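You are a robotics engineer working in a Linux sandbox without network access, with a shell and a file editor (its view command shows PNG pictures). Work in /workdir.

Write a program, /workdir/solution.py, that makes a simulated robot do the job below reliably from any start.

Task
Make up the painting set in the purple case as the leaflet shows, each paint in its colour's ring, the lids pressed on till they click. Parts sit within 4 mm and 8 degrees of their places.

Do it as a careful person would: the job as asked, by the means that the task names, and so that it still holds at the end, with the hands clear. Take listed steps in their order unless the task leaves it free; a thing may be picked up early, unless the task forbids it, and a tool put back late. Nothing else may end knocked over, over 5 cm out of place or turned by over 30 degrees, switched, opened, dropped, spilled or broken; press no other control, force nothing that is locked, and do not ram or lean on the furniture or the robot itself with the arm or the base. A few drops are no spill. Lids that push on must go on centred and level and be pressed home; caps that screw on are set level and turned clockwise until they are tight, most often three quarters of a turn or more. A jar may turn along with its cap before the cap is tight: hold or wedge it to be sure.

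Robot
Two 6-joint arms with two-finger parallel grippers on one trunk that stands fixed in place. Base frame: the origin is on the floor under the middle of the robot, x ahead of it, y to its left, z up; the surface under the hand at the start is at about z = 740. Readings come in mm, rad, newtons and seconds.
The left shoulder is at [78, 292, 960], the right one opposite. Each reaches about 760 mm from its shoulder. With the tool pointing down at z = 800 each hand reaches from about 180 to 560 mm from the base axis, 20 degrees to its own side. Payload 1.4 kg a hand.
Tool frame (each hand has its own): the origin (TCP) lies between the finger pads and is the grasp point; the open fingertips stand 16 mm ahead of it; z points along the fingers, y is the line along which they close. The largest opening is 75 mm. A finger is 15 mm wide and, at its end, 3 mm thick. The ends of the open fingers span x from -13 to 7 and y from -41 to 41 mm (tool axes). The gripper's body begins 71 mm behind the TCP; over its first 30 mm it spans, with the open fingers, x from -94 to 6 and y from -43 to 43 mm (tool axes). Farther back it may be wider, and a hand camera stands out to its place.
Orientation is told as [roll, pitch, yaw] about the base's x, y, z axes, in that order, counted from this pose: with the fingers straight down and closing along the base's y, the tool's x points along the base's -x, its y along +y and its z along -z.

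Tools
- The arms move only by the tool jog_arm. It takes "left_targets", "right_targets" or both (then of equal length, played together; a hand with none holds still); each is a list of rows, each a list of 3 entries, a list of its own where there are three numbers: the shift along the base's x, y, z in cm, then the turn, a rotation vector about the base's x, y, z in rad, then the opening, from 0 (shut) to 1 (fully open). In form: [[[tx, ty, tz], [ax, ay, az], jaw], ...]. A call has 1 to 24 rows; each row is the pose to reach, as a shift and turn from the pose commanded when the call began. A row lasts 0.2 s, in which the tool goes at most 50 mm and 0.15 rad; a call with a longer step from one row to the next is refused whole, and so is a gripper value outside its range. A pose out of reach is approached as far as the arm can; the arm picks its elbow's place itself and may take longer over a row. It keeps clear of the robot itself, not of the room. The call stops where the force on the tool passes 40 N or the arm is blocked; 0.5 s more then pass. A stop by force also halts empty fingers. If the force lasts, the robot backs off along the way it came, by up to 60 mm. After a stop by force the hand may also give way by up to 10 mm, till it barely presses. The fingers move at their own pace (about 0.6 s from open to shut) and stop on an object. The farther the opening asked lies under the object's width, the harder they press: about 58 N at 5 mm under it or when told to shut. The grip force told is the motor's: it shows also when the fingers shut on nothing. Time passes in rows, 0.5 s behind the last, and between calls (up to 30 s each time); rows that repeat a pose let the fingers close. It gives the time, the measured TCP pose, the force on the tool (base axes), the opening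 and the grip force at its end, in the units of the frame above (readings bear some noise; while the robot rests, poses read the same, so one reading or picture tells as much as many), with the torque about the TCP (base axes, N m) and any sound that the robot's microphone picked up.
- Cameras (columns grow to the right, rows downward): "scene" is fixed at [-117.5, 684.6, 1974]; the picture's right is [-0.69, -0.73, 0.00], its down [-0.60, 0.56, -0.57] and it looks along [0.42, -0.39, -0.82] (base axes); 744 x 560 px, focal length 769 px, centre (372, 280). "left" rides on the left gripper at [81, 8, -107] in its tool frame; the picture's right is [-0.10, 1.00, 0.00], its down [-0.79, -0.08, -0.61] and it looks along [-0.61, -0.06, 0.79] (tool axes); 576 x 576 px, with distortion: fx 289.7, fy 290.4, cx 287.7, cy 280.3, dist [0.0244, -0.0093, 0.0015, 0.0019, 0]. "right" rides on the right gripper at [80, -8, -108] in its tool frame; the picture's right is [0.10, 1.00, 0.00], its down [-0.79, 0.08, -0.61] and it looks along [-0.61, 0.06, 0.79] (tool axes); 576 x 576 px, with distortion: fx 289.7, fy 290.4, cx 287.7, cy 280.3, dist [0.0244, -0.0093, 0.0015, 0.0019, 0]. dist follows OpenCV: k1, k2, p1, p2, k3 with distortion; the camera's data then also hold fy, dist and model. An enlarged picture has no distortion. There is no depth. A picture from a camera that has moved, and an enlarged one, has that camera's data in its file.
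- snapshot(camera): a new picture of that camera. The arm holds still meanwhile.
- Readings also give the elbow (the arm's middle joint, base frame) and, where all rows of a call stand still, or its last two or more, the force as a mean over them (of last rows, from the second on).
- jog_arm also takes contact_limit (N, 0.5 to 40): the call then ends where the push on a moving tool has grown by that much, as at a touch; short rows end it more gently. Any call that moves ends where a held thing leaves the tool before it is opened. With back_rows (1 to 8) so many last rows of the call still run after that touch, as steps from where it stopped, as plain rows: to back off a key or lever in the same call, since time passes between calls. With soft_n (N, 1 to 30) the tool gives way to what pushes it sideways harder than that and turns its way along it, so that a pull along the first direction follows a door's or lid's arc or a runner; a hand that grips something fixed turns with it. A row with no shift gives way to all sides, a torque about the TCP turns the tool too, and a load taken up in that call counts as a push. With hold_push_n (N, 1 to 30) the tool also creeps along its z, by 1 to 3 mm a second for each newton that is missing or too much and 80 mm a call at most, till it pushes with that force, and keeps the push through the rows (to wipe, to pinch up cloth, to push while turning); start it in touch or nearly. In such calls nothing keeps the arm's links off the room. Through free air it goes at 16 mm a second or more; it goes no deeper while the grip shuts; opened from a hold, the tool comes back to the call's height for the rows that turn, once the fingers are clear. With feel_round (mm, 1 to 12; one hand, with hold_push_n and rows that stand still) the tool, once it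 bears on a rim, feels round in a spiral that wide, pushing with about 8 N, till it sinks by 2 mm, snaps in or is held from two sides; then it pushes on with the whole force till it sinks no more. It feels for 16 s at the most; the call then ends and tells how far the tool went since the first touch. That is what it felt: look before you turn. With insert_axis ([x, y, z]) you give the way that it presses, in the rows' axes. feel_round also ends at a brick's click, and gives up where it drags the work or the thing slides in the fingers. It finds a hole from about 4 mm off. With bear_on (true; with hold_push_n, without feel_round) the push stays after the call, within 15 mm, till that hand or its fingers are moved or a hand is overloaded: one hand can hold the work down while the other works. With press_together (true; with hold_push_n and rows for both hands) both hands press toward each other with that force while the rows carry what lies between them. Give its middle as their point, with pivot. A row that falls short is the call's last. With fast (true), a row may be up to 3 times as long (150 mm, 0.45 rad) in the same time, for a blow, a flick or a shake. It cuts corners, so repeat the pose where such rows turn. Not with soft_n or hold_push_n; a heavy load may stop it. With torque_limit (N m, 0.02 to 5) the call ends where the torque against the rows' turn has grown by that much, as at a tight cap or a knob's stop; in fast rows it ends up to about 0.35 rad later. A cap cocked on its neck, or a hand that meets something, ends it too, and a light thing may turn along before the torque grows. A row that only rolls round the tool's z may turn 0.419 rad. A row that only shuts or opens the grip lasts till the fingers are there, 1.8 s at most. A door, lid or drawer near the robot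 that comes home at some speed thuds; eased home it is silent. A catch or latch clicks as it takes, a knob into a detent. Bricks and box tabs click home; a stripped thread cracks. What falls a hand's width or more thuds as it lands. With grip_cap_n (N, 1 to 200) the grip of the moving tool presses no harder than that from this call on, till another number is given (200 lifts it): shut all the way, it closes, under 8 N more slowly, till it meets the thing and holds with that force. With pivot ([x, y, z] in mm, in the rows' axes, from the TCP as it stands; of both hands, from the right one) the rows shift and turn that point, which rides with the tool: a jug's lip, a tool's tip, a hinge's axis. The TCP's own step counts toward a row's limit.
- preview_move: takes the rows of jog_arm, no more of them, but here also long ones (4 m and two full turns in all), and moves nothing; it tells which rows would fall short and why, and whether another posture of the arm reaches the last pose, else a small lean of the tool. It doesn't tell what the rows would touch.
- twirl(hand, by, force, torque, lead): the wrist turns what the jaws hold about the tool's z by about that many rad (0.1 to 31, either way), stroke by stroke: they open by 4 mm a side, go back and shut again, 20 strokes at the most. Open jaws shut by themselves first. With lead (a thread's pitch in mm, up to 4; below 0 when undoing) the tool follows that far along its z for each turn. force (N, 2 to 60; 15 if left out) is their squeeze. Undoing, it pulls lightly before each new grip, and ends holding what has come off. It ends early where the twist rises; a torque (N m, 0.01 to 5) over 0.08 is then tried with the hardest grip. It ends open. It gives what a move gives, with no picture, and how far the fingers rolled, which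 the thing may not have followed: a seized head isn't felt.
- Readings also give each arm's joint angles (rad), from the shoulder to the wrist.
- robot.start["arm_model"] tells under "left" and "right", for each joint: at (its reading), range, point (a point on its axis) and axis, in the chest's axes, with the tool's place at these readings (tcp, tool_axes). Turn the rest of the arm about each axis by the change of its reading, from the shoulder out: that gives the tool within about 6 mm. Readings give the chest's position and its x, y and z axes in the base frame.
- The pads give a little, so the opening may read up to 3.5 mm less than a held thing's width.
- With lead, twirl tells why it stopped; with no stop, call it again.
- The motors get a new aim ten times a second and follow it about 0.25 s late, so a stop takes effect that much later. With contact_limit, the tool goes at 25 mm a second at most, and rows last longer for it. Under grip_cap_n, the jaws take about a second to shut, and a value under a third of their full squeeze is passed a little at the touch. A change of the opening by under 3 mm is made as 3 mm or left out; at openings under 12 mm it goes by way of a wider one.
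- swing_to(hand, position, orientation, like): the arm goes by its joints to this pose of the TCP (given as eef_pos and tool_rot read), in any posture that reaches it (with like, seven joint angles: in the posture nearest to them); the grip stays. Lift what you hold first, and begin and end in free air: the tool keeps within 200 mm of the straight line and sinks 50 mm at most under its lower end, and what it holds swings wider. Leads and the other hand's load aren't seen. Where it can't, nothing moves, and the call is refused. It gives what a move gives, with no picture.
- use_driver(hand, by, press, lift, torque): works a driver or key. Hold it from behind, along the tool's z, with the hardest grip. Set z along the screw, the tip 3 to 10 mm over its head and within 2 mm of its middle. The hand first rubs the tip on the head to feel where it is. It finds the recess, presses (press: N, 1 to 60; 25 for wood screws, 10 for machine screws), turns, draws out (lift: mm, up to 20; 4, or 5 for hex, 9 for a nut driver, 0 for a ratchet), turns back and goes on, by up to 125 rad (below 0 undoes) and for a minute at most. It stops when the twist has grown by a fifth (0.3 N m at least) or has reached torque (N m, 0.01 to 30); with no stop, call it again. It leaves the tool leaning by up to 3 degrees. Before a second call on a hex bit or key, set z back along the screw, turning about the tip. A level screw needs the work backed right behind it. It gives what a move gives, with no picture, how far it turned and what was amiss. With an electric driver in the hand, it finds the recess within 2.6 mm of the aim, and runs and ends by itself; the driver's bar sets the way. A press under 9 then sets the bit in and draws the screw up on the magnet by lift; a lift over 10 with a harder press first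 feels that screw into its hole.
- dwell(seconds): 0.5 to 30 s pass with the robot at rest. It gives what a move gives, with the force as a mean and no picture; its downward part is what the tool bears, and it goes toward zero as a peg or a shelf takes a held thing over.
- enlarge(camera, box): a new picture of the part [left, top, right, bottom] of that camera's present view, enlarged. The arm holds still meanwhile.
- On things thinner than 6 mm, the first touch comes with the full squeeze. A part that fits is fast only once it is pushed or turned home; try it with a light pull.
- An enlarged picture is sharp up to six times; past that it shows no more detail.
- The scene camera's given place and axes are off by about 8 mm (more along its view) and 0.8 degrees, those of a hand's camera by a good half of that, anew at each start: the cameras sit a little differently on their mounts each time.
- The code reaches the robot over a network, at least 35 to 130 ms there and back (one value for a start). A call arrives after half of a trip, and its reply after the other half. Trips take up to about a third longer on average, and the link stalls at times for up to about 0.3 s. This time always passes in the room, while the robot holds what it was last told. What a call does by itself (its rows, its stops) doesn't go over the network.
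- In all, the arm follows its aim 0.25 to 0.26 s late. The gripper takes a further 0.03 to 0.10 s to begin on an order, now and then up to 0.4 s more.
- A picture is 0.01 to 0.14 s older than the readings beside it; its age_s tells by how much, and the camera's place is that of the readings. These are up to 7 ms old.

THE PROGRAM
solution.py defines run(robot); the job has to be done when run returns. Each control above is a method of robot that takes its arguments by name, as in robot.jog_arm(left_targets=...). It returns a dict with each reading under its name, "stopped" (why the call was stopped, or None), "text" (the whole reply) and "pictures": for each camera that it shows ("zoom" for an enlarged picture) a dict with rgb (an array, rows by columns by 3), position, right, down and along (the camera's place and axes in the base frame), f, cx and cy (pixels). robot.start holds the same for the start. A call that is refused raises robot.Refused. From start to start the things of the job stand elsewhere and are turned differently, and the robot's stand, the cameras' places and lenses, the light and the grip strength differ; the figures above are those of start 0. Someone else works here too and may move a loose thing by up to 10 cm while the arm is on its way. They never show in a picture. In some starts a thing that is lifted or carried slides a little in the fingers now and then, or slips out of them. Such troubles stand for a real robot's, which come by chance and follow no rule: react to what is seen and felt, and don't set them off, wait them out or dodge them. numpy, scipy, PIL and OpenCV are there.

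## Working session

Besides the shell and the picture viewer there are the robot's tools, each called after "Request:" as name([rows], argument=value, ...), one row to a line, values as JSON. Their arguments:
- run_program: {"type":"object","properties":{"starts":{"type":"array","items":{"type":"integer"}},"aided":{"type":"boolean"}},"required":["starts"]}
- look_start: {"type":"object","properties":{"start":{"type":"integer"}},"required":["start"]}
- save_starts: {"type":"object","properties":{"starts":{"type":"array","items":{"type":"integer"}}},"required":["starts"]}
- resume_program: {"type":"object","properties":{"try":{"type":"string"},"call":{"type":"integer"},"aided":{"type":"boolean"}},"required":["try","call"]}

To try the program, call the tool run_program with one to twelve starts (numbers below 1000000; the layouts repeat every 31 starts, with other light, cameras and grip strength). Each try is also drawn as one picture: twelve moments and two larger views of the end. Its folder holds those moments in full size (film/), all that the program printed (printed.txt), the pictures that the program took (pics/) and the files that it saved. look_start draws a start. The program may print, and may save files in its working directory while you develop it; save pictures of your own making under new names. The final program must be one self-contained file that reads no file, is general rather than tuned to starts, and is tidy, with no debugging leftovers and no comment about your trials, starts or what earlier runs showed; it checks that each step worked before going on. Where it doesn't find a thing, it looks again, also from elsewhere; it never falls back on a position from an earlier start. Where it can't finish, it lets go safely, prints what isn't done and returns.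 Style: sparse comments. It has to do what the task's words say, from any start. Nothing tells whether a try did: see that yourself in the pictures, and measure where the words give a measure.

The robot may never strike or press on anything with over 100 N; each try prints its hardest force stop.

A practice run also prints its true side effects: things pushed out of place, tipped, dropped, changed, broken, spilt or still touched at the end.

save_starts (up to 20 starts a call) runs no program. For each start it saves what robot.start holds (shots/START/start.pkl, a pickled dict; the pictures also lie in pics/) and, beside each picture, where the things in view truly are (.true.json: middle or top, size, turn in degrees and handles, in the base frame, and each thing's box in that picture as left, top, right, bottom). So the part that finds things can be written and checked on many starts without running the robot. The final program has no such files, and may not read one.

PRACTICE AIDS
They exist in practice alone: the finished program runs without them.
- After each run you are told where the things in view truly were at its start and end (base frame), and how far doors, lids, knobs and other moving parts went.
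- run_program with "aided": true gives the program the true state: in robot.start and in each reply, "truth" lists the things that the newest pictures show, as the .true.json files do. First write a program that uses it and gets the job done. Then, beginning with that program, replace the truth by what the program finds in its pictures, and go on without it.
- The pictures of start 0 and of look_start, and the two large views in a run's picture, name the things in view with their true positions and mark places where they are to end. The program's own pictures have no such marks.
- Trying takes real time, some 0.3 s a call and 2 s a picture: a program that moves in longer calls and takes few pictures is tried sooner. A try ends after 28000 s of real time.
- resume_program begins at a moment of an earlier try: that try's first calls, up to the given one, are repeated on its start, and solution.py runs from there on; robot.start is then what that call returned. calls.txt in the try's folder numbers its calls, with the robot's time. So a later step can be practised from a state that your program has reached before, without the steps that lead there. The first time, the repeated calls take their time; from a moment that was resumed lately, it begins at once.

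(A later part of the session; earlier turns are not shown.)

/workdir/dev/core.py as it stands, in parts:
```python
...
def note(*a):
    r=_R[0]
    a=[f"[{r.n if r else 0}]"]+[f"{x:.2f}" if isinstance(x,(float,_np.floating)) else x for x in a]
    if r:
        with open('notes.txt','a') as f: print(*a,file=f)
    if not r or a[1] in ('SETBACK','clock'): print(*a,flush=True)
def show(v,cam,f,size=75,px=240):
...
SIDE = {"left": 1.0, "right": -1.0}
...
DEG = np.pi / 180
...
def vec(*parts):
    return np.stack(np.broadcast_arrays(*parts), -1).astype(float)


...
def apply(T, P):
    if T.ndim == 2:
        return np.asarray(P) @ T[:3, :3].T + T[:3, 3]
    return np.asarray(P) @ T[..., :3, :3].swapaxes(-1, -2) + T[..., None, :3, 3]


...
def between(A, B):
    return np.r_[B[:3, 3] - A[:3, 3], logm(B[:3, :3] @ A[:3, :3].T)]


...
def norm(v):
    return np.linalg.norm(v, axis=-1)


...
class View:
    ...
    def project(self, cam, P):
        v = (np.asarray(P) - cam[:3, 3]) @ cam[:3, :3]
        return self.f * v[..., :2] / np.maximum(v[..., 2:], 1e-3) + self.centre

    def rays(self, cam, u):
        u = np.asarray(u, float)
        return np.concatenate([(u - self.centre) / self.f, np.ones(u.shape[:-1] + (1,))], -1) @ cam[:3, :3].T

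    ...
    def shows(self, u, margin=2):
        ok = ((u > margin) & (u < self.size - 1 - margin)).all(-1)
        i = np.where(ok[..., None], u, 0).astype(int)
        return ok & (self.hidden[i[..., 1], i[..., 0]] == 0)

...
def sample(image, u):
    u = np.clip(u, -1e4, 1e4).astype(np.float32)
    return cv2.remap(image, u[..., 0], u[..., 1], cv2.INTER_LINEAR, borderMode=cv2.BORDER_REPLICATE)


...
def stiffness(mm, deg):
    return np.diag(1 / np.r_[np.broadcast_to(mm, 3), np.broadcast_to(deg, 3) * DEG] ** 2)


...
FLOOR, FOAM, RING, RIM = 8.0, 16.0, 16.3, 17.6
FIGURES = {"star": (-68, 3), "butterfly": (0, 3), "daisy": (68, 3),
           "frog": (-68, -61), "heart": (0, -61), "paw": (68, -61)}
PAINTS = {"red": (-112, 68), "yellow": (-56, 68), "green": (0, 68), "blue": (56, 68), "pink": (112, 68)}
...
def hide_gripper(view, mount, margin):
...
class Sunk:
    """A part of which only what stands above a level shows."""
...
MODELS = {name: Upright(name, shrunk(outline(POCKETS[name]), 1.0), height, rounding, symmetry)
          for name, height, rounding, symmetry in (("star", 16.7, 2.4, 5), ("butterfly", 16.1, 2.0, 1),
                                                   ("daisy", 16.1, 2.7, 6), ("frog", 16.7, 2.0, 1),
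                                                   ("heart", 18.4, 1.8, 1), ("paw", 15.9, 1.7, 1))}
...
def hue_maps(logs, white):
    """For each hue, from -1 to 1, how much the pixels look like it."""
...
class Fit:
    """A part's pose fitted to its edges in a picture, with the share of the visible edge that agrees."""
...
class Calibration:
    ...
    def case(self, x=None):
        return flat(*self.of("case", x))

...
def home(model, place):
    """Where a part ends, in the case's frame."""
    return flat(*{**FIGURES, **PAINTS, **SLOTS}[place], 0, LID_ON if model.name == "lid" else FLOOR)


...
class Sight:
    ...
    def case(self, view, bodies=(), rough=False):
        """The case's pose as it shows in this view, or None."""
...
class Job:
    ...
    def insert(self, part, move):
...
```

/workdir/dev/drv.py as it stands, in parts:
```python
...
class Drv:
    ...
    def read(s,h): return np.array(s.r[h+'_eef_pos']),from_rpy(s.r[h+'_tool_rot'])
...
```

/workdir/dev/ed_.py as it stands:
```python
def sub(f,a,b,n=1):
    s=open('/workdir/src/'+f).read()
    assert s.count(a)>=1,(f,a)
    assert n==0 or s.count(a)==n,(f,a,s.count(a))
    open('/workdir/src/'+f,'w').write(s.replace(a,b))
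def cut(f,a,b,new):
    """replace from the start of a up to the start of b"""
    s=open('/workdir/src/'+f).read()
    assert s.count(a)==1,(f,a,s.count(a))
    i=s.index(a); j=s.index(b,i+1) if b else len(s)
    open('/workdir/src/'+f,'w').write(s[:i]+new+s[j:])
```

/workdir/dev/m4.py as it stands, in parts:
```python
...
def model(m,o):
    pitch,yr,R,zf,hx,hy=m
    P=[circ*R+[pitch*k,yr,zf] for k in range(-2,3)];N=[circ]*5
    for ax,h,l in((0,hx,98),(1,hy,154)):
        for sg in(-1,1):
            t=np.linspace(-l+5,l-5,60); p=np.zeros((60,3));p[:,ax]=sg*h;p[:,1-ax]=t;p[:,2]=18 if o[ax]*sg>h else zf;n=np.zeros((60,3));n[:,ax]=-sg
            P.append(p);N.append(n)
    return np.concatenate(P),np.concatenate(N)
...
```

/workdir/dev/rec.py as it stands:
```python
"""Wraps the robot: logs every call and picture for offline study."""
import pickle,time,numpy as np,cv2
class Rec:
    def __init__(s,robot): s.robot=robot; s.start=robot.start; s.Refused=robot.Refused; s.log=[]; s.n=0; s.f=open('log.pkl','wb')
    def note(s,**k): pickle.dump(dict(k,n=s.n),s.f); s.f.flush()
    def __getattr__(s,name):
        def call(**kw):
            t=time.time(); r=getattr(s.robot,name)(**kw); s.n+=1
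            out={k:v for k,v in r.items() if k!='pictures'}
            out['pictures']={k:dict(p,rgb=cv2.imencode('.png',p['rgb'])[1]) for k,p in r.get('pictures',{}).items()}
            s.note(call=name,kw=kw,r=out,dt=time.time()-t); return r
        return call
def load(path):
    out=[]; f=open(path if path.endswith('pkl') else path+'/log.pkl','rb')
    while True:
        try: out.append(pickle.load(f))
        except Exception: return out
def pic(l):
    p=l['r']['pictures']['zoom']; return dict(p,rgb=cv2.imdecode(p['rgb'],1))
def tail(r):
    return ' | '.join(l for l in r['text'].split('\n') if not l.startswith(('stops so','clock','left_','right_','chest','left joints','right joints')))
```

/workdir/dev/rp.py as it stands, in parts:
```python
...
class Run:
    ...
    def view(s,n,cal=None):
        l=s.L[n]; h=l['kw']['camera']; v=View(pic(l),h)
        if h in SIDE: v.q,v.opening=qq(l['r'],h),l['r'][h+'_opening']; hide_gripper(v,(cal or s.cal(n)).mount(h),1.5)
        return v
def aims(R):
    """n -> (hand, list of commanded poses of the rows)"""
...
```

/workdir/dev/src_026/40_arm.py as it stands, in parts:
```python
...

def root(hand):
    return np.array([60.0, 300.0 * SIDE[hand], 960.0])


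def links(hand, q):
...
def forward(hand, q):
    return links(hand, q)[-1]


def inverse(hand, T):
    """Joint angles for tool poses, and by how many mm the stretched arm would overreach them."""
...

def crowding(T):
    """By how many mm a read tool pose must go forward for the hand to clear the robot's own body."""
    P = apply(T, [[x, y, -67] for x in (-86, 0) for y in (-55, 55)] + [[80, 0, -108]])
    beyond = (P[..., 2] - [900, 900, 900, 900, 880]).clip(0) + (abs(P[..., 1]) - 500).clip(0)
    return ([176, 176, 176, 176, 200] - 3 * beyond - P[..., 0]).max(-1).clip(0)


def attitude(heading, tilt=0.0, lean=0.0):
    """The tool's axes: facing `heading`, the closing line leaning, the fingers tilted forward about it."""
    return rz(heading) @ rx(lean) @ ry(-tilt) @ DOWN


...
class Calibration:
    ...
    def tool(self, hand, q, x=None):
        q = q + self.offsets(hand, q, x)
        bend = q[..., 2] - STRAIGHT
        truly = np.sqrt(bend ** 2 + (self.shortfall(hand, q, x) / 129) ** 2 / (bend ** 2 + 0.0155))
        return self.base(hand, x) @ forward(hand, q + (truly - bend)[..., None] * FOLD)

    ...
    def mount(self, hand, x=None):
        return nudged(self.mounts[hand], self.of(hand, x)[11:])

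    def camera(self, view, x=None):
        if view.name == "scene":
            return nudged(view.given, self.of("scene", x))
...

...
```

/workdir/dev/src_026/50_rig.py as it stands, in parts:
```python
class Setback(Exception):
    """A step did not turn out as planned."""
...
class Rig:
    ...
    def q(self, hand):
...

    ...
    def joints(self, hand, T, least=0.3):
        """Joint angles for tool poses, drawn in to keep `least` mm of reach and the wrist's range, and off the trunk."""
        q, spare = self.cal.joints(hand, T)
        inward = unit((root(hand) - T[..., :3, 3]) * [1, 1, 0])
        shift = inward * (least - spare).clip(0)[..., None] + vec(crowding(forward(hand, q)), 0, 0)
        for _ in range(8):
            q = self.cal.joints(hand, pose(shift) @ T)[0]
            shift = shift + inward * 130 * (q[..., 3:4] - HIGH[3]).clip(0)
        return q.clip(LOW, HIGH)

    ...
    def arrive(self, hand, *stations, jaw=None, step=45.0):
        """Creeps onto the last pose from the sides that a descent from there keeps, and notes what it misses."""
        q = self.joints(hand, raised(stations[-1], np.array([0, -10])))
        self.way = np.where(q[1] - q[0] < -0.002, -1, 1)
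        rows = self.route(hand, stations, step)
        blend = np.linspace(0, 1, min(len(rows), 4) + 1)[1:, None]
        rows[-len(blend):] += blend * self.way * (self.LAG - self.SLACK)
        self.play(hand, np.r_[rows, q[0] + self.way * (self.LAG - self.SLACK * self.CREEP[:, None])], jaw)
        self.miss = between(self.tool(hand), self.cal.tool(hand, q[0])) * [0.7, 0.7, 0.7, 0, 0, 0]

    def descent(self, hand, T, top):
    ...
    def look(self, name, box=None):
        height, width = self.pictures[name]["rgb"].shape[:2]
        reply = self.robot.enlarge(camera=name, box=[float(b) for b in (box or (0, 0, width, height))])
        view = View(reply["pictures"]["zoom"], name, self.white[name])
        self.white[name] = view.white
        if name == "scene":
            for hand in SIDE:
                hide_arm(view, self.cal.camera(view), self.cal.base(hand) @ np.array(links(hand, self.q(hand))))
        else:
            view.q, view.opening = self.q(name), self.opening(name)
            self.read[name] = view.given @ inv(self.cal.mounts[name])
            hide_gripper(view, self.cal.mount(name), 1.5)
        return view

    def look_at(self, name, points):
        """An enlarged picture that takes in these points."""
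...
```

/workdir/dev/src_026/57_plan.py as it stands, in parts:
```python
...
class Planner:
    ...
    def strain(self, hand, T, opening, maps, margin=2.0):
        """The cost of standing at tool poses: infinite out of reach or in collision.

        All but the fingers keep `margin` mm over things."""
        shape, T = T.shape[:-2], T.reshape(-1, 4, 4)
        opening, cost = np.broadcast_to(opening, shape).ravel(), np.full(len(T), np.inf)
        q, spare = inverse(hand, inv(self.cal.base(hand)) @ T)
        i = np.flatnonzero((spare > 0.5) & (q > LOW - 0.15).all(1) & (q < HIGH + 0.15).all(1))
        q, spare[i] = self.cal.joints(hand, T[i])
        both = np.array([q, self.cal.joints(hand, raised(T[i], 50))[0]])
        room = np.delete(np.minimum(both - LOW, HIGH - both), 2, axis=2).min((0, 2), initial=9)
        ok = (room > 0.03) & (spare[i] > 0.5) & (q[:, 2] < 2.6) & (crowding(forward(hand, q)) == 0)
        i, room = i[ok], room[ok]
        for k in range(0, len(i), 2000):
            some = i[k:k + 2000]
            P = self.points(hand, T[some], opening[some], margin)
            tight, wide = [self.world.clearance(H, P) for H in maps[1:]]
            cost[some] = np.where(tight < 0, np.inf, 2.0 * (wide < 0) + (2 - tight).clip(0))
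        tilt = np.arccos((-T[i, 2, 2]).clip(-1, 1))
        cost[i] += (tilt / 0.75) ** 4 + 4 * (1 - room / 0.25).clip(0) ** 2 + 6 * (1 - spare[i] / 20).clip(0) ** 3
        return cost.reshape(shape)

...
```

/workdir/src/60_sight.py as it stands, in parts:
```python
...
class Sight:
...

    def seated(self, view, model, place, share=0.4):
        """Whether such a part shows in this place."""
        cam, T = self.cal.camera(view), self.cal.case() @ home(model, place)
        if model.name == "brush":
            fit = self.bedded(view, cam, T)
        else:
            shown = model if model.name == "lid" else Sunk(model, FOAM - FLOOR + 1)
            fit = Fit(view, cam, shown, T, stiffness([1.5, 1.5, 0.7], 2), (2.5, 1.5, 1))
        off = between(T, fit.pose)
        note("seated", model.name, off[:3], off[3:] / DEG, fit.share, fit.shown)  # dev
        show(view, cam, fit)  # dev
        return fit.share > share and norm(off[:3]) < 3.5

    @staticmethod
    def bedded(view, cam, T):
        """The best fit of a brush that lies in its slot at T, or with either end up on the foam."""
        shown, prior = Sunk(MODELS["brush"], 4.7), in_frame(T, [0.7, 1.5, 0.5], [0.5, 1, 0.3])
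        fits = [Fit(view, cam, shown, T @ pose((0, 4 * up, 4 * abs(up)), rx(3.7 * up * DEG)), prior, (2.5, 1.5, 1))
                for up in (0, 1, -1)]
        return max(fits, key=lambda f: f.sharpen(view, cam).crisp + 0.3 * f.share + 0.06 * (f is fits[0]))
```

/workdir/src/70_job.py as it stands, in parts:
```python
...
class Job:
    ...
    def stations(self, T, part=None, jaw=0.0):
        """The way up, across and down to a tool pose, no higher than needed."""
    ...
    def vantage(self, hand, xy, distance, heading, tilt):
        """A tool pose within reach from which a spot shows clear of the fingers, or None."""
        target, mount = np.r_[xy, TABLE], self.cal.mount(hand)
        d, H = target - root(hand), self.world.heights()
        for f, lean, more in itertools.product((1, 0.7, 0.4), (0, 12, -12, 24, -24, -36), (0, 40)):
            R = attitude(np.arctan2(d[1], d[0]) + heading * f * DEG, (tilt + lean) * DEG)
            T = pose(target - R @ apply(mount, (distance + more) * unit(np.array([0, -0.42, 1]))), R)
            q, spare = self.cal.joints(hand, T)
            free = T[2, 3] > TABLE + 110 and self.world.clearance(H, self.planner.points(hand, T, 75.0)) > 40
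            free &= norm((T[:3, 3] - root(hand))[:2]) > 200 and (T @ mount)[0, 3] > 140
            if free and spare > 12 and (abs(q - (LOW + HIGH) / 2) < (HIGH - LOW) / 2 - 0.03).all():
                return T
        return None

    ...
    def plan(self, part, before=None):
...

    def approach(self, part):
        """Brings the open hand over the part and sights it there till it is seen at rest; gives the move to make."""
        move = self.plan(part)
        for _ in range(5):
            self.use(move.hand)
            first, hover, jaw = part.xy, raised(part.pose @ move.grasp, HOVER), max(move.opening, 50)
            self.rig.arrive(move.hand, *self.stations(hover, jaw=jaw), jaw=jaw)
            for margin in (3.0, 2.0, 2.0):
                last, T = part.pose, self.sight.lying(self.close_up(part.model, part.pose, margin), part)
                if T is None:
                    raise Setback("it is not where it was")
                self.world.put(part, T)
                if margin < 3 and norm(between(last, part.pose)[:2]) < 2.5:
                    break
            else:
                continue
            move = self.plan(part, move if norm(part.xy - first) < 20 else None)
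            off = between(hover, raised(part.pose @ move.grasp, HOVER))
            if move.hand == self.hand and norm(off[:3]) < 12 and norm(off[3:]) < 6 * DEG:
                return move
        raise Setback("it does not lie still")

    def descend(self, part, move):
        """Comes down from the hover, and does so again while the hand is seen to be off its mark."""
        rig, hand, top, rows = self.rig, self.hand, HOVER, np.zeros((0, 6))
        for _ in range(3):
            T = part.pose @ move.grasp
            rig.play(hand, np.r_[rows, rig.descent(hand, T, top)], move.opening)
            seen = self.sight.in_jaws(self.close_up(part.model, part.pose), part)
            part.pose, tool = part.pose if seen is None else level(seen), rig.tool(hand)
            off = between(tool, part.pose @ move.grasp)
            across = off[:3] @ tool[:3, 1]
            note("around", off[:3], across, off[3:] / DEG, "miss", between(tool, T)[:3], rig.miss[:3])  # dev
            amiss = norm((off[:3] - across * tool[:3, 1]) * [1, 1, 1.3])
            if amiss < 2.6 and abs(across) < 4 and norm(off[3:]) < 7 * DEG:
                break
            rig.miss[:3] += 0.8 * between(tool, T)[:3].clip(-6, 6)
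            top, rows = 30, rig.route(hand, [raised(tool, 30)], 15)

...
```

```bash
cd /workdir; cat dev/by3.py; cat dev/q1.py; cat dev/build.py; cat dev/pf.py; cat dev/rp.py
```

```text
import sys,re,collections; sys.path.insert(0,'/workdir/dev')
from rp import *
hit,free=pickle.load(open('/tmp/body.pkl','rb'))
M=np.diag([1,-1,1,1.]); mir=lambda h,T: T if h=='left' else M@T@M
T=np.array([mir(*a) for a in hit]); F=np.array([mir(*a) for a in free])
T=T[(T[:,2,3]<900)&(inverse('left',T)[0][:,2]<2.62)]; print(len(T))
def balls(x):
    S=x[2:].reshape(-1,4); return np.r_[S,S[:-2]*[1,-1,1,1]]
def need(T,x):
    S=balls(x); P=apply(T,S[:,:3]); r=S[:,3]
    o=np.hypot((abs(P[...,1])-440).clip(0),(abs(P[...,2]-828)-32).clip(0))
    a=162+r*(1-(o/r)**4)
    o=np.hypot(abs(P[...,1])-300,(P[...,2]-x[1]).clip(0)); R=x[0]+r
    b=60+np.sqrt((R*R-o*o).clip(0))-3*(o-R).clip(0)
    return np.stack([a,b],1)-P[:,None,:,0]
x0=np.r_[60,1000,0,40,7,12, -5,50,-55,22, -80,50,-62,20, -40,40,-40,20, 88,9,-121,22, -40,0,-185,35.]
def res(x):
    r=need(T,x).max((1,2)); return np.r_[np.where(r<0,3*r,r),need(F,x).max((1,2)).clip(0),0.1*(x-x0)]
x=x0
for sc in (20,8,5): x=least_squares(res,x,loss='soft_l1',f_scale=sc).x
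print(x[:2]); x=x.round(); g=need(T,x); r=g.max((1,2)); w=g.reshape(len(T),-1).argmax(1); S=balls(x)
for i,s in enumerate(S): print(s,(w==i).sum(),(w==i+len(S)).sum())
print(np.percentile(r,[0,1,3,5,25,50,75,90,95,99]))
for t,e in sorted(zip(T,r),key=lambda a:a[1])[:14]:
    c=polar('left',t); q=inverse('left',t)[0]; print(round(e),t[:3,3],c[[0,3,4,5]]*[1,57.3,57.3,57.3],np.round(q,2).tolist())
R=Run('026_start24'); A=aims(R)
for n in (301,325,347,351,360,377,390): print(n,need(np.array(A[n][1]),x).max((1,2)).round())
R=Run('024_start28'); A=aims(R); print(need(np.array(A[109][1]),x).max((1,2)).round())
import sys,time; sys.path.insert(0,'dev')
from p1 import *; from common import *
def mk(s):
    st=start(s); rd=lambda h:pose(st[h+'_eef_pos'],Rotation.from_euler('xyz',st[h+'_tool_rot']).as_matrix()@DOWN)
    cal=Calibration({h:inv(rd(h))@given_pose(st['pictures'][h]) for h in SIDE}); TR=truth(s); t=TR[0]; cal.x[40:]=*t['centre'][:2],t['yaw']*DEG
    W=World(cal); v=View(st['pictures']['scene'],'scene'); case=cal.case()
    eye=align_case_roughly(v,inv(case)@v.given,stiffness(15,1.5)); eye=align_case(v,eye,stiffness(10,1),reaches=(4,3,2))[0]
    W.chart(v,case@eye); W.find_leaflet()
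    x0=min(t['centre'][0] for t in TR)-45; W.green[:]=(W.grid[...,0]>x0)&(abs(W.grid[...,1]-60)<640); W.dark[:]=0; W.mat[:]=0; cal.x[[6,23]]=float(__import__('os').environ.get('BX',0)); cal.x[[3,20]]=cal.x[6]/240
    for t in TR[1:]:
        m=MODELS[kind(t['name'])]; yaw=t['yaw']*DEG
        if m.name=='brush': yaw=np.pi+wrap(yaw-np.pi,np.pi)
        p=W.lost(m.name)[0]; p.pose=flat(*t['centre'][:2],yaw,t['foot_top_z'][0])
        W.put(p,p.pose)
    return W
if __name__=='__main__':
  G={}
  for s in map(int,sys.argv[1:]):
    W=mk(s); P=Planner(W); P.grasps=G; t0=time.time(); out=[]; hand=None
    far=lambda p:-min(norm(p.xy-root(h)[:2]) for h in SIDE)
    for names in (list(FIGURES),['brush'],list(PAINTS),['lid']):
        for p in sorted([p for n in names for p in W.loose(n)],key=far):
            name=p.model.name; txt=name[:4]+':'
            for k in range(5):
                places=[q for q in (SLOTS if name=='brush' else PAINTS if name=='lid' else [name]) if not any(o.place==q and o.model is p.model for o in W.parts)]
                m=P.plan(p,places,hand)
                if m is None: txt+='FAIL'; break
                hand=m.hand; txt+=f"{hand[0]}{np.arccos(-m.grasp[2,2])/DEG:.0f}"+(f"({m.cost:.0f})" if k==0 else '')
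                if m.place: p.place=m.place; break
                D=isinstance(m,Drag); p.pose=pose(39*m.pull)@p.pose if D else m.goal; txt+='D' if D else 't'
            if len(txt)>13 or 'FAIL' in txt: out.append(txt)
    print(s,'L' if W.leaflet is not None else '-',round(time.time()-t0),' '.join(out),flush=True)
"""core.py: for offline use; solution.py: the dev build, or the final one with `final`."""
import glob,sys,re
text=''.join(open(f).read() for f in sorted(glob.glob('/workdir/src/*.py')))
head,tail=[open(f'/workdir/dev/{n}.py').read() for n in ('head','tail')]
open('/workdir/dev/core.py','w').write(head+text)
if 'final' in sys.argv:
    open('/workdir/solution.py','w').write(''.join(l for l in text.splitlines(True) if not l.rstrip().endswith('# dev')))
else:
    extra=open(sys.argv[1]).read() if len(sys.argv)>1 else ''
    open('/workdir/solution.py','w').write(head+text+'\n'+extra+'\n'+tail)
import sys; sys.path.insert(0,'/workdir/dev')
from rp import *
R=Run('026_start24')
ims=[]
box=lambda x0,x1,y,z0,z1:[[(x1,-y,z1),(x1,y,z1)],[(x1,-y,z0),(x1,y,z0)],[(x0,y,z1),(x1,y,z1)],[(x0,-y,z1),(x1,-y,z1)],[(x1,y,z0),(x1,y,z1)],[(x1,-y,z0),(x1,-y,z1)],[(x0,y,z0),(x1,y,z0)],[(x0,-y,z0),(x1,-y,z0)]]
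a=list(map(float,sys.argv[1:6]))
for n in map(int,sys.argv[6:]):
    while R.L[n]['call']!='enlarge': n-=1
    cal=R.cal(n); v=R.view(n,cal); cam=cal.camera(v); im=(255*(v.rgb/255.)**0.6).astype(np.uint8)
    print(n,v.name,cam[:3,3])
    for A,B in box(*a):
        P=np.linspace(A,B,120); P=P[(P-cam[:3,3])@cam[:3,2]>20]
        for u in v.project(cam,P): cv2.circle(im,tuple(u.round().astype(int).clip(-999,9999)),1,(255,0,0),-1)
    cv2.putText(im,str(n),(5,25),0,.9,(255,255,0),2); ims.append(im)
mont(ims,cols=3,h=480)
"""Replay helpers."""
import sys,glob,pickle; sys.path.insert(0,'/workdir/dev')
from core import *; import core; from rec import *; from mont import mont; from common import *
np.set_printoptions(suppress=True,precision=1,linewidth=190)
def rd(r,h): return pose(r[h+'_eef_pos'],Rotation.from_euler('xyz',r[h+'_tool_rot']).as_matrix()@DOWN)
def qq(r,h): return np.delete(r[h+'_joint angles'],2)
class Run:
    def __init__(s,name):
        s.d=sorted(glob.glob('/workdir/runs/'+name+'*'))[0]; s.all=load(s.d); s.L={l['n']:l for l in s.all if 'call' in l}
        last={}
        for n in sorted(s.L):
            r=s.L[n]['r']; last.update({k:v for k,v in r.items() if k.startswith(('left','right'))}); r.update(last)
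        s.fits=[l for l in s.all if l.get('tag')=='fit']
        n=int(s.d.split('start')[-1]); import json
        j=lambda h:json.load(open(f'{s.d}/pics/000_{h}.json'))
        s.mounts={}
        for l in s.L.values():
            if l['call']=='enlarge' and l['kw']['camera'] in SIDE and l['kw']['camera'] not in s.mounts and l['kw']['box'][2]-l['kw']['box'][0]>570:
                h=l['kw']['camera']; s.mounts[h]=inv(rd(l['r'],h))@given_pose(l['r']['pictures']['zoom'])
    def cal(s,n):
        c=Calibration(s.mounts); f=min(s.fits,key=lambda f:abs(f['n']-n)); c.x=f['x'].copy(); return c
    def view(s,n,cal=None):
        l=s.L[n]; h=l['kw']['camera']; v=View(pic(l),h)
        if h in SIDE: v.q,v.opening=qq(l['r'],h),l['r'][h+'_opening']; hide_gripper(v,(cal or s.cal(n)).mount(h),1.5)
        return v
def aims(R):
    """n -> (hand, list of commanded poses of the rows)"""
    A={}; out={}
    for n in sorted(R.L):
        l=R.L[n]; kw=l['kw']; r=l['r']
        if l['call']=='swing_to':
            h=kw['hand']; A[h]=pose(kw['position'],Rotation.from_euler('xyz',kw['orientation']).as_matrix()@DOWN); out[n]=(h,[A[h]])
        elif l['call']=='jog_arm':
            h='left' if 'left_targets' in kw else 'right'
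            if h not in A: continue
            Ts=[nudged(A[h],np.r_[np.array(a)*10,b]) for a,b,c in kw[h+'_targets']]; out[n]=(h,Ts)
            A[h]=rd(r,h) if r['stopped'] else Ts[-1]
    return out
```

```bash
cd /workdir; cat dev/bs2.py; cat dev/head.py; cat dev/tail.py; ls runs | tail -30; grep -h "^.*poise" runs/026_*/notes.txt | head -5; grep -h "around" runs/026_*/notes.txt | head -3
```

```text
import sys; sys.path.insert(0,'/workdir/dev')
from rp import *
import re
def ends(view,cam,T):
    eye=(inv(T)@cam)[:3,3]; cross=abs(unit(eye)[0])
    m=Sunk(MODELS['brush'],4.7); pr=in_frame(T, [0.7, 1.5, 0.5], [0.5, 1, 0.3])
    fits = [Fit(view, cam, m, T @ pose((0, 4*s, 4*abs(s)), rx(3.7*s*DEG)), pr, (2.5, 1.5, 1)).sharpen(view, cam) for s in (0, 1, -1)]
    return cross,fits
for d in sorted(glob.glob('/workdir/runs/02[46]*')):
    name=d.split('/')[-1]
    R=Run(name+'')
    if R.d!=d: continue
    t=open(d+'/notes.txt').read()
    ns=[int(x) for x in re.findall(r'\[(\d+)\] seated brush',t)]
    for n in sorted(set(ns)):
        f=[f for f in R.fits if f['n']==n and f['name']=='brush']
        if not f: continue
        cal=R.cal(n); cal.x=f[0]['x'].copy(); v=R.view(n,cal); cam=f[0]['cam']
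        for s in SLOTS:
            T=cal.case()@home(MODELS['brush'],s)
            if min(norm(g['pose'][:2,3]-T[:2,3]) for g in f)>20: continue
            c,fits=ends(v,cam,T)
            m=[f.crisp+0.3*f.share for f in fits]
            print(f'{m[0]-max(m[1:]):.2f}',name,n,s,f'cross {c:.2f} dist {norm(cam[:3,3]-T[:3,3]):.0f} shown {fits[0].shown:.2f}',*[f'| {f.share:.2f} {f.crisp:.2f} {(inv(T)@f.pose)[:3,3]}' for f in fits])
import sys as _sys; _sys.path.insert(0,'/workdir/dev')
from rec import Rec as _Rec
import numpy as _np
_np.set_printoptions(suppress=True,precision=1,linewidth=190)
_R=[None]; _IMS=[]
def note(*a):
    r=_R[0]
    a=[f"[{r.n if r else 0}]"]+[f"{x:.2f}" if isinstance(x,(float,_np.floating)) else x for x in a]
    if r:
        with open('notes.txt','a') as f: print(*a,file=f)
    if not r or a[1] in ('SETBACK','clock'): print(*a,flush=True)
def show(v,cam,f,size=75,px=240):
    r=_R[0]
    c=v.project(cam,f.pose[:3,3]+[0,0,8]); s=v.f/((f.pose[:3,3]-cam[:3,3])@cam[:3,2])*size/px*(2 if f.model.name=='brush' else 1)
    g=np.arange(px)-px/2; im=sample(v.rgb,c+s*vec(*np.meshgrid(g,g)))
    eye=inv(f.pose)@cam
    for P,col in((f.points,(255,0,0)),(v.project(eye,f.model.edges(eye[:3,3])[0]),(0,0,255))):
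        for u in P: cv2.circle(im,tuple(((((u-c)/s+px/2)*16).clip(-9999,99999)).round().astype(int)),12,col,-1,cv2.LINE_AA,4)
    cv2.putText(im,f'{r.n if r else 0} {f.model.name} {f.share:.2f} {f.shown:.2f}',(3,12),0,.45,(255,255,0))
    if r: cv2.imwrite(f'fit_{r.n:04d}.jpg',im[...,::-1]); r.note(tag='fit',name=f.model.name,pose=f.pose,cam=cam,share=f.share,case=r.job.cal.case(),x=r.job.cal.x,held=r.job.held)
    else: _IMS.append(im)
def run(robot):
    robot=_R[0]=_Rec(robot); robot.job=Job(robot)
    try: robot.job.run()
    finally: note('clock',robot.job.rig.state['clock'])
023_start5
024_start0
024_start10
024_start13
024_start16
024_start17
024_start19
024_start23
024_start26
024_start28
024_start4
024_start5
024_start7
025_start0
025_start10
025_start4
025_start5
026_start11
026_start14
026_start15
026_start18
026_start20
026_start21
026_start22
026_start24
026_start25
026_start27
026_start29
026_start6
027_start24
[53] poise [ 0.5 -0.9  1.7] [ 0.2 -0.2 -0.4] miss [ 0.6 -0.9  1.5]
[66] poise [ 2.3 -1.8  2.2] [-0.2 -0.3 -0.2] miss [ 1.5 -0.1  1.1]
[81] poise [-1.3 -2.   3. ] [ 2.  -2.  -0.3] miss [ 1.2 -0.7  1.3]
[94] poise [ 0.2 -2.5  3.8] [-0.7 -0.7  0.1] miss [ 1.2 -0.6  1.9]
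[109] poise [ 1.  -0.6  1.2] [ 0.  -0.4  0.1] miss [1.2 0.2 1. ]
[47] around [-0.4  0.6 -0.6] -0.07 [ 0.1  0.1 -0.1] miss [-0.3  0.9 -0.6] [0.3 0.5 1. ]
[61] around [-0.3  0.8 -0.2] 0.82 [ 0.2 -0.2  0.6] miss [-0.6  0.8 -0. ] [ 0.8 -0.5  0.7]
[75] around [ 0.1  0.7 -0.7] -0.12 [-0.  -0.1 -0.1] miss [ 0.1  0.6 -0. ] [0.2 0.7 0.8]
```

```bash
cd /workdir; cat > dev/ms.py <<'E'
import glob,re,numpy as np
M=[]
for f in sorted(glob.glob('/workdir/runs/02[456]*/notes.txt')):
    for l in open(f):
        if ' around ' in l or ' poise ' in l:
            v=np.array(re.findall(r'\[([^\]]*)\]',l)[-1].split(),float); M.append((np.linalg.norm(v),f.split('/')[-2],l.strip()[:110]))
M.sort(reverse=True); print(np.percentile([m[0] for m in M],[50,90,99]))
for m in M[:22]: print(round(m[0],1),*m[1:])
E
python3 dev/ms.py
cat > dev/se.py <<'E'
import sys; sys.path.insert(0,'/workdir/dev')
from rp import *
import re
def top(view,cam,model,T):
    hue,P=model.layers[-1]
    u=view.project(cam,apply(T,P*[0.5,0.5,1]))
    return (hue_maps(sample(view.log,u[None]),view.white)[hue]*view.shows(u)).mean()
out=[]
for d in sorted(glob.glob('/workdir/runs/026*'))[:7]:
    name=d.split('/')[-1]; R=Run(name)
    if R.d!=d: continue
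    t=open(d+'/notes.txt').read(); done=set()
    for n,what in re.findall(r'\[(\d+)\] seated (\w+)',t):
        n=int(n)
        if what in('lid','brush'): continue
        f=[f for f in R.fits if f['n']==n]
        if not f or what in done: continue
        done.add(what)
        cal=R.cal(n); cal.x=f[0]['x'].copy(); v=R.view(n,cal); cam=f[0]['cam']
        for k in list(FIGURES)+list(PAINTS):
            m=MODELS[k]; T=cal.case()@home(m,k)
            fit=Fit(v,cam,Sunk(m,FOAM-FLOOR+1),T,stiffness([1.5,1.5,0.7],2),(2.5,1.5,1))
            out.append((k in done,k,fit.share,fit.shown,top(v,cam,m,T),name,n))
pickle.dump(out,open('/tmp/se.pkl','wb'))
for full in (True,False):
  for grp in (FIGURES,PAINTS):
    A=np.array([o[2:5] for o in out if o[0]==full and o[1] in grp and o[3]>0.2])
    print(full,list(grp)[0],len(A)); print(np.percentile(A,[0,2,10,50,90,98,100],axis=0).T.round(2).tolist())
print([o for o in out if not o[0] and o[2]>0.4 and o[3]>0.2])
E
python3 dev/se.py 2>&1 | tail -20
```

```text
[1.30766968 2.69925824 4.4905259 ]
20.6 026_start24 [365] around [8.1 9.4 2.8] 6.49 [-0.3 -3.1  1.5] miss [ 9.4 10.   3.9] [ -0.7  -9.4 -18.3]
16.4 026_start24 [367] around [-41.2  27.5   2.7] -25.20 [  4.2  -0.1 178.2] miss [3.2 5.6 2.6] [  4.1  -4.6 -15.2]
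14.8 026_start24 [370] around [-142.8    0.3    3.3] 103.93 [0.1 3.2 0.3] miss [-142.8    0.3    3.3] [  6.6  -0.1 -13.2]
9.3 026_start6 [186] around [-2.   2.4 -6.8] -1.49 [-0.  -0.2 -0.1] miss [-1.6  2.7 -6.5] [ 3.  -2.3  8.5]
7.0 026_start6 [184] around [ 0.  -1.7  3.5] -0.34 [-0.4 -0.9  0.1] miss [-1.  -1.5  3.4] [ 3.8 -1.2  5.8]
5.6 024_start7 [88] around [-2.   1.5 -5.4] 0.54 [ 0.1 -0.  -0. ] miss [-1.9  1.5 -4.6] [ 2.  -0.9  5.1]
4.8 024_start23 [92] around [-1.5  1.9 -6. ] 1.94 [ 0.1 -0.1  0.6] miss [-1.2  1.5 -5.3] [ 1.1 -0.3  4.7]
4.8 024_start17 [309] around [-1.2  1.  -5.8] -0.01 [ 0.  -0.1  0. ] miss [-1.2  0.8 -5. ] [ 1.  -0.9  4.6]
4.8 025_start5 [72] around [-1.5 -1.9 -2.5] -0.65 [ 0.2 -0.5 -0.2] miss [-0.1 -0.2 -2.3] [3.1 0.6 3.6]
4.3 026_start11 [216] poise [0.5 1.9 6.5] [ 0.5 -0.6  0.2] miss [0.6 0.7 4.2]
4.3 026_start27 [253] around [ 1.6 -0.3 -0. ] -0.93 [ 0.2 -0.5  0. ] miss [ 1.2  0.2 -0.1] [3.2 0.4 2.8]
4.2 024_start13 [194] around [-1.   0.1 -1.9] 0.43 [ 0.1 -0.2  0. ] miss [-1.  -0.1 -2.2] [ 1.8 -0.1  3.8]
4.1 024_start23 [253] around [-0.   0.4 -2.2] 1.94 [-0.  -0.3 -0.1] miss [-0.1  0.1 -1.4] [ 1.1 -0.3  3.9]
3.9 024_start4 [292] around [-1.5  0.1 -0.8] 0.14 [-0.1 -0.2 -0.1] miss [-1.5 -0.6 -1. ] [3.1 0.8 2.3]
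3.9 024_start7 [219] around [ 0.7  0.7 -1.6] 0.84 [-0.  -0.5 -0.1] miss [ 0.7  0.9 -2.2] [ 2.2 -0.4  3.2]
3.8 026_start6 [251] poise [1.3 2.5 5.2] [ 0.1 -0.4 -0. ] miss [1.6 0.7 3.4]
3.8 024_start4 [363] around [-0.1 -0.   0.9] -0.04 [ 0.2 -0.3  0.1] miss [-0.2 -0.5  0.6] [2.8 0.6 2.5]
3.7 024_start13 [179] around [ 1.2 -0.6  1.7] 2.00 [ 0.1 -0.5 -0. ] miss [ 1.4 -1.   2.1] [ 0.9 -0.3  3.6]
3.7 024_start28 [114] around [ 4.6 -2.4  3.5] 0.87 [-0.2 -0.3 -0.1] miss [ 5.1 -2.2  4.1] [-2.2  1.  -2.8]
3.7 026_start15 [80] poise [ 1.8 -2.7  3.1] [-0.2 -0.7 -0.6] miss [ 1.8 -1.4  2.9]
3.6 024_start0 [229] around [ 0.2  0.8 -1.3] 0.73 [ 0.1 -0.3  0.1] miss [ 0.3  0.7 -1. ] [1.8 0.5 3.1]
3.6 024_start4 [57] around [-0.8  1.5 -2.4] 1.71 [ 0.  -0.1  0.2] miss [-1.2  1.  -2.5] [1.2 0.  3.4]
True star 225
[[0.61, 0.76, 0.86, 0.95, 0.98, 0.99, 1.0], [0.21, 0.24, 0.44, 1.0, 1.0, 1.0, 1.0], [-0.03, 0.0, 0.33, 0.95, 1.0, 1.0, 1.0]]
True red 84
[[0.57, 0.62, 0.69, 0.78, 0.87, 0.9, 0.9], [0.21, 0.39, 0.69, 1.0, 1.0, 1.0, 1.0], [-1.0, 0.0, 0.64, 1.0, 1.0, 1.0, 1.0]]
False star 89
[[0.0, 0.0, 0.01, 0.1, 0.62, 0.77, 0.81], [0.23, 0.3, 0.42, 0.77, 1.0, 1.0, 1.0], [-1.0, -1.0, -1.0, -0.93, -0.45, -0.08, 0.0]]
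False red 183
[[0.01, 0.03, 0.07, 0.14, 0.26, 0.37, 0.6], [0.24, 0.27, 0.39, 1.0, 1.0, 1.0, 1.0], [-1.0, -1.0, -1.0, -0.6, 0.0, 0.02, 0.15]]
[(False, 'star', np.float64(0.5576815739523282), np.float64(0.8695652173913043), np.float32(-1.0), '026_start11', 69), (False, 'frog', np.float64(0.6216247023735718), np.float64(0.6792452830188679), np.float32(-1.0), '026_start11', 69), (False, 'daisy', np.float64(0.7936170389431133), np.float64(0.5625), np.float32(-0.62986106), '026_start11', 84), (False, 'butterfly', np.float64(0.6221757341979174), np.float64(0.8181818181818182), np.float32(-0.98423845), '026_start14', 57), (False, 'heart', np.float64(0.6512942562947857), np.float64(1.0), np.float32(-1.0), '026_start14', 57), (False, 'heart', np.float64(0.6766896151214437), np.float64(0.39603960396039606), np.float32(-0.33035713), '026_start15', 69), (False, 'frog', np.float64(0.58458906263544), np.float64(1.0), np.float32(-1.0), '026_start18', 62), (False, 'butterfly', np.float64(0.4982866826203125), np.float64(0.5961538461538461), np.float32(-1.0), '026_start18', 120), (False, 'heart', np.float64(0.6876021982147895), np.float64(0.5283018867924528), np.float32(-0.58928573), '026_start21', 70), (False, 'paw', np.float64(0.679843441499072), np.float64(1.0), np.float32(-1.0), '026_start21', 70), (False, 'heart', np.float64(0.8097464131850534), np.float64(0.49523809523809526), np.float32(-0.58035713), '026_start21', 85), (False, 'butterfly', np.float64(0.5988288005391369), np.float64(1.0), np.float32(-1.0), '026_start21', 114), (False, 'star', np.float64(0.5135201050547372), np.float64(0.23333333333333334), np.float32(-0.5099046), '026_start22', 55), (False, 'butterfly', np.float64(0.5202186966590427), np.float64(1.0), np.float32(-0.93479604), '026_start22', 55), (False, 'daisy', np.float64(0.7563467430351168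), np.float64(0.7794117647058824), np.float32(-0.99997014), '026_start22', 55), (False, 'frog', np.float64(0.4026124476176338), np.float64(0.421875), np.float32(-0.68421054), '026_start22', 55), (False, 'heart', np.float64(0.6182704468789405), np.float64(1.0), np.float32(-1.0), '026_start22', 55), (False, 'red', np.float64(0.4900380544622815), np.float64(0.5092592592592593), np.float32(0.125), '026_start22', 86), (False, 'green', np.float64(0.5974040014104006), np.float64(1.0), np.float32(-1.0), '026_start22', 128), (False, 'red', np.float64(0.5436471048364396), np.float64(0.31932773109243695), np.float32(0.0), '026_start22', 192)]
```

```bash
cd /workdir/dev; cp -r ../src src_027; python3 - <<'E'
from ed_ import *
cut('40_arm.py','def crowding(T):','def attitude(', '''def crowding(hand, T):
    """By how many mm a read tool pose must go forward for the hand to clear the platform and the arm's column."""
    x, y, z = np.moveaxis(apply(T, BALLS[:, :3] * [1, SIDE[hand], 1]), -1, 0)
    r, (_, _, low), (front, half, top) = BALLS[:, 3], *PLATFORM

    def ahead(radius, aside):
        return np.sqrt((radius ** 2 - aside ** 2).clip(0)) - 5 * (aside - radius).clip(0)

    platform = front + ahead(r, np.hypot((abs(y) - half).clip(0), np.maximum(z - top, low - z).clip(0)))
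    column = root(hand)[0] + ahead(r + 64, np.hypot(abs(y) - 300, (z - root(hand)[2]).clip(0)))
    return (np.maximum(platform, column) - x).max(-1).clip(0)


def behind_platform(eye, rays):
    t = [(corner + way * 6 - eye) / rays for corner, way in zip(PLATFORM, (-1, 1))]
    return np.minimum(*t).max(-1).clip(0) < np.maximum(*t).min(-1)


''')
sub('40_arm.py','''* DEG


def root(hand):''','''* DEG
# The box that carries the arms, and balls (x, y, z, radius) that cover the left hand.
PLATFORM = np.array([[-76.0, -440, 795], [162, 440, 860]])
BALLS = np.array([(x, s * y, z, r) for x, y, z, r in ((-3, 32, 1, 20), (0, 47, -47, 19), (-79, 47, -66, 22), (-38, 23, -57, 39))
                  for s in (1, -1)] + [(89, 10, -123, 16), (-30, 9, -172, 46)], float)


def root(hand):''')
sub('50_rig.py','crowding(forward(hand, q))','crowding(hand, forward(hand, q))')
sub('57_plan.py','(crowding(forward(hand, q)) == 0)','(crowding(hand, forward(hand, both)) == 0).all(0)')
sub('50_rig.py','''            hide_gripper(view, self.cal.mount(name), 1.5)
''','''            hide_gripper(view, self.cal.mount(name), 1.5)
        cam = self.cal.camera(view)
        view.hidden |= behind_platform(cam[:3, 3], view.rays(cam, vec(*np.meshgrid(*map(np.arange, view.size)))))
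''')
sub('50_rig.py','''"""Creeps onto the last pose from the sides that a descent from there keeps, and notes what it misses."""''',
'''"""Creeps onto the last pose from the sides that a descent from there keeps; gives whether it got there."""''')
sub('50_rig.py','''        self.miss = between(self.tool(hand), self.cal.tool(hand, q[0])) * [0.7, 0.7, 0.7, 0, 0, 0]
''','''        off = between(self.tool(hand), self.cal.tool(hand, q[0]))
        self.miss = off.clip(-8, 8) * [0.7, 0.7, 0.7, 0, 0, 0]
        return norm(off[:3]) < 15
''')
sub('70_job.py','''            self.rig.arrive(move.hand, *self.stations(hover, jaw=jaw), jaw=jaw)
''','''            if not self.rig.arrive(move.hand, *self.stations(hover, jaw=jaw), jaw=jaw):
                part.tried.append(hover[:3, :3])
                move = self.plan(part)
                continue
''')
sub('70_job.py','raise Setback("it does not lie still")','raise Setback("the hand does not come to rest over it")')
sub('70_job.py','''                break
            rig.miss[:3] += 0.8''','''                break
            if norm(off[:3]) > 25 or norm(off[3:]) > 30 * DEG:
                raise Setback("it is not between the fingers")
            rig.miss[:3] += 0.8''')
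sub('70_job.py','(0, 12, -12, 24, -24, -36), (0, 40))','(0, 12, -12, 24, -24, -36, -48), (0, 40))')
sub('70_job.py','''            free &= norm((T[:3, 3] - root(hand))[:2]) > 200 and (T @ mount)[0, 3] > 140
''','''            eye = (T @ mount)[:3, 3]
            free &= norm((T[:3, 3] - root(hand))[:2]) > 200 and eye[0] > 140
            free &= not behind_platform(eye, target - [45, 0, 0] - eye)
''')
cut('60_sight.py','''            fit = self.bedded(view, cam, T)''','''    @staticmethod
    def bedded''','''            fit, top = self.bedded(view, cam, T), 1.0
        else:
            shown = model if model.name == "lid" else Sunk(model, FOAM - FLOOR + 1)
            fit = Fit(view, cam, shown, T, stiffness([1.5, 1.5, 0.7], 2), (2.5, 1.5, 1))
            hue, rim = model.layers[-1]
            u = view.project(cam, apply(T, rim * [0.5, 0.5, 1]))
            top = (hue_maps(sample(view.log, u[None]), view.white)[hue] * view.shows(u)).mean()
        off = between(T, fit.pose)
        note("seated", model.name, off[:3], off[3:] / DEG, fit.share, fit.shown, top)  # dev
        show(view, cam, fit)  # dev
        return min(fit.share, (1 + top) / 2) > least and norm(off[:3]) < 3.5

''')
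sub('60_sight.py','def seated(self, view, model, place, share=0.4):','def seated(self, view, model, place, least=0.4):')
sub('60_sight.py','"""Whether such a part shows in this place."""','"""Whether such a part shows in this place, by its outline and the colour of its top."""')
E
cd ..; python3 dev/build.py; cat > dev/by4.py <<'E'
import sys; sys.path.insert(0,'/workdir/dev')
from rp import *
import inspect
src=inspect.getsource(crowding).replace('.max(-1).clip(0)','.max(-1)'); exec(src)
hit,free=pickle.load(open('/tmp/body.pkl','rb'))
hit=[(h,T) for h,T in hit if T[2,3]<900 and inverse(h,T)[0][2]<2.62]
r=np.array([crowding(h,T) for h,T in hit]); print(np.percentile(r,[0,1,3,5,25,50,75,90,95,99]))
r=np.array([crowding(h,T) for h,T in free]); print(len(r),(r>0).mean(),np.percentile(r,[50,90,99,100]))
R=Run('026_start24'); A=aims(R)
for n in (301,325,347,351,360,377,390): print(n,crowding(A[n][0],np.array(A[n][1])).round())
E
python3 dev/by4.py; python3 dev/q1.py 24 28 29 11
```

```text
[-48.7  -9.9  -4.5  -3.4  -0.5   1.5   4.4   8.7  14.2  36.1]
209 0.19617224880382775 [-88.7  48.7 100.  125.4]
301 [ 2.  7. 11. 16. 19. 19. 18. 17. 17. 19. 20. 21. 21. 21.]
325 [-242. -221. -205. -188. -172. -155. -139. -122. -105.  -88.  -71.  -54.  -35.  -25.  -20.  -15.  -11.   -8.   -6.   -3.   -2.    0.    2.    3.]
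347 [ 5.  6.  7.  6.  5.  5.  7.  9. 10. 11. 11.]
351 [9. 9. 8. 9. 8. 6.]
360 [-235. -214. -182. -149. -116.  -82.  -48.  -24.  -14.   -8.   -3.    0.    3.    5.    5.    5.    4.    4.    7.    8.    9.   10.   10.]
377 [-233. -196. -141.  -85.  -47.   10.   22.   24.   24.   21.   24.   24.   24.   26.   27.   28.   29.   29.]
390 [24. 27. 30. 33. 35. 36. 36. 36. 37. 38. 39. 39. 40.]
24 L 14 brus:FAIL
28 L 1 
29 L 1 
11 L 1 
```

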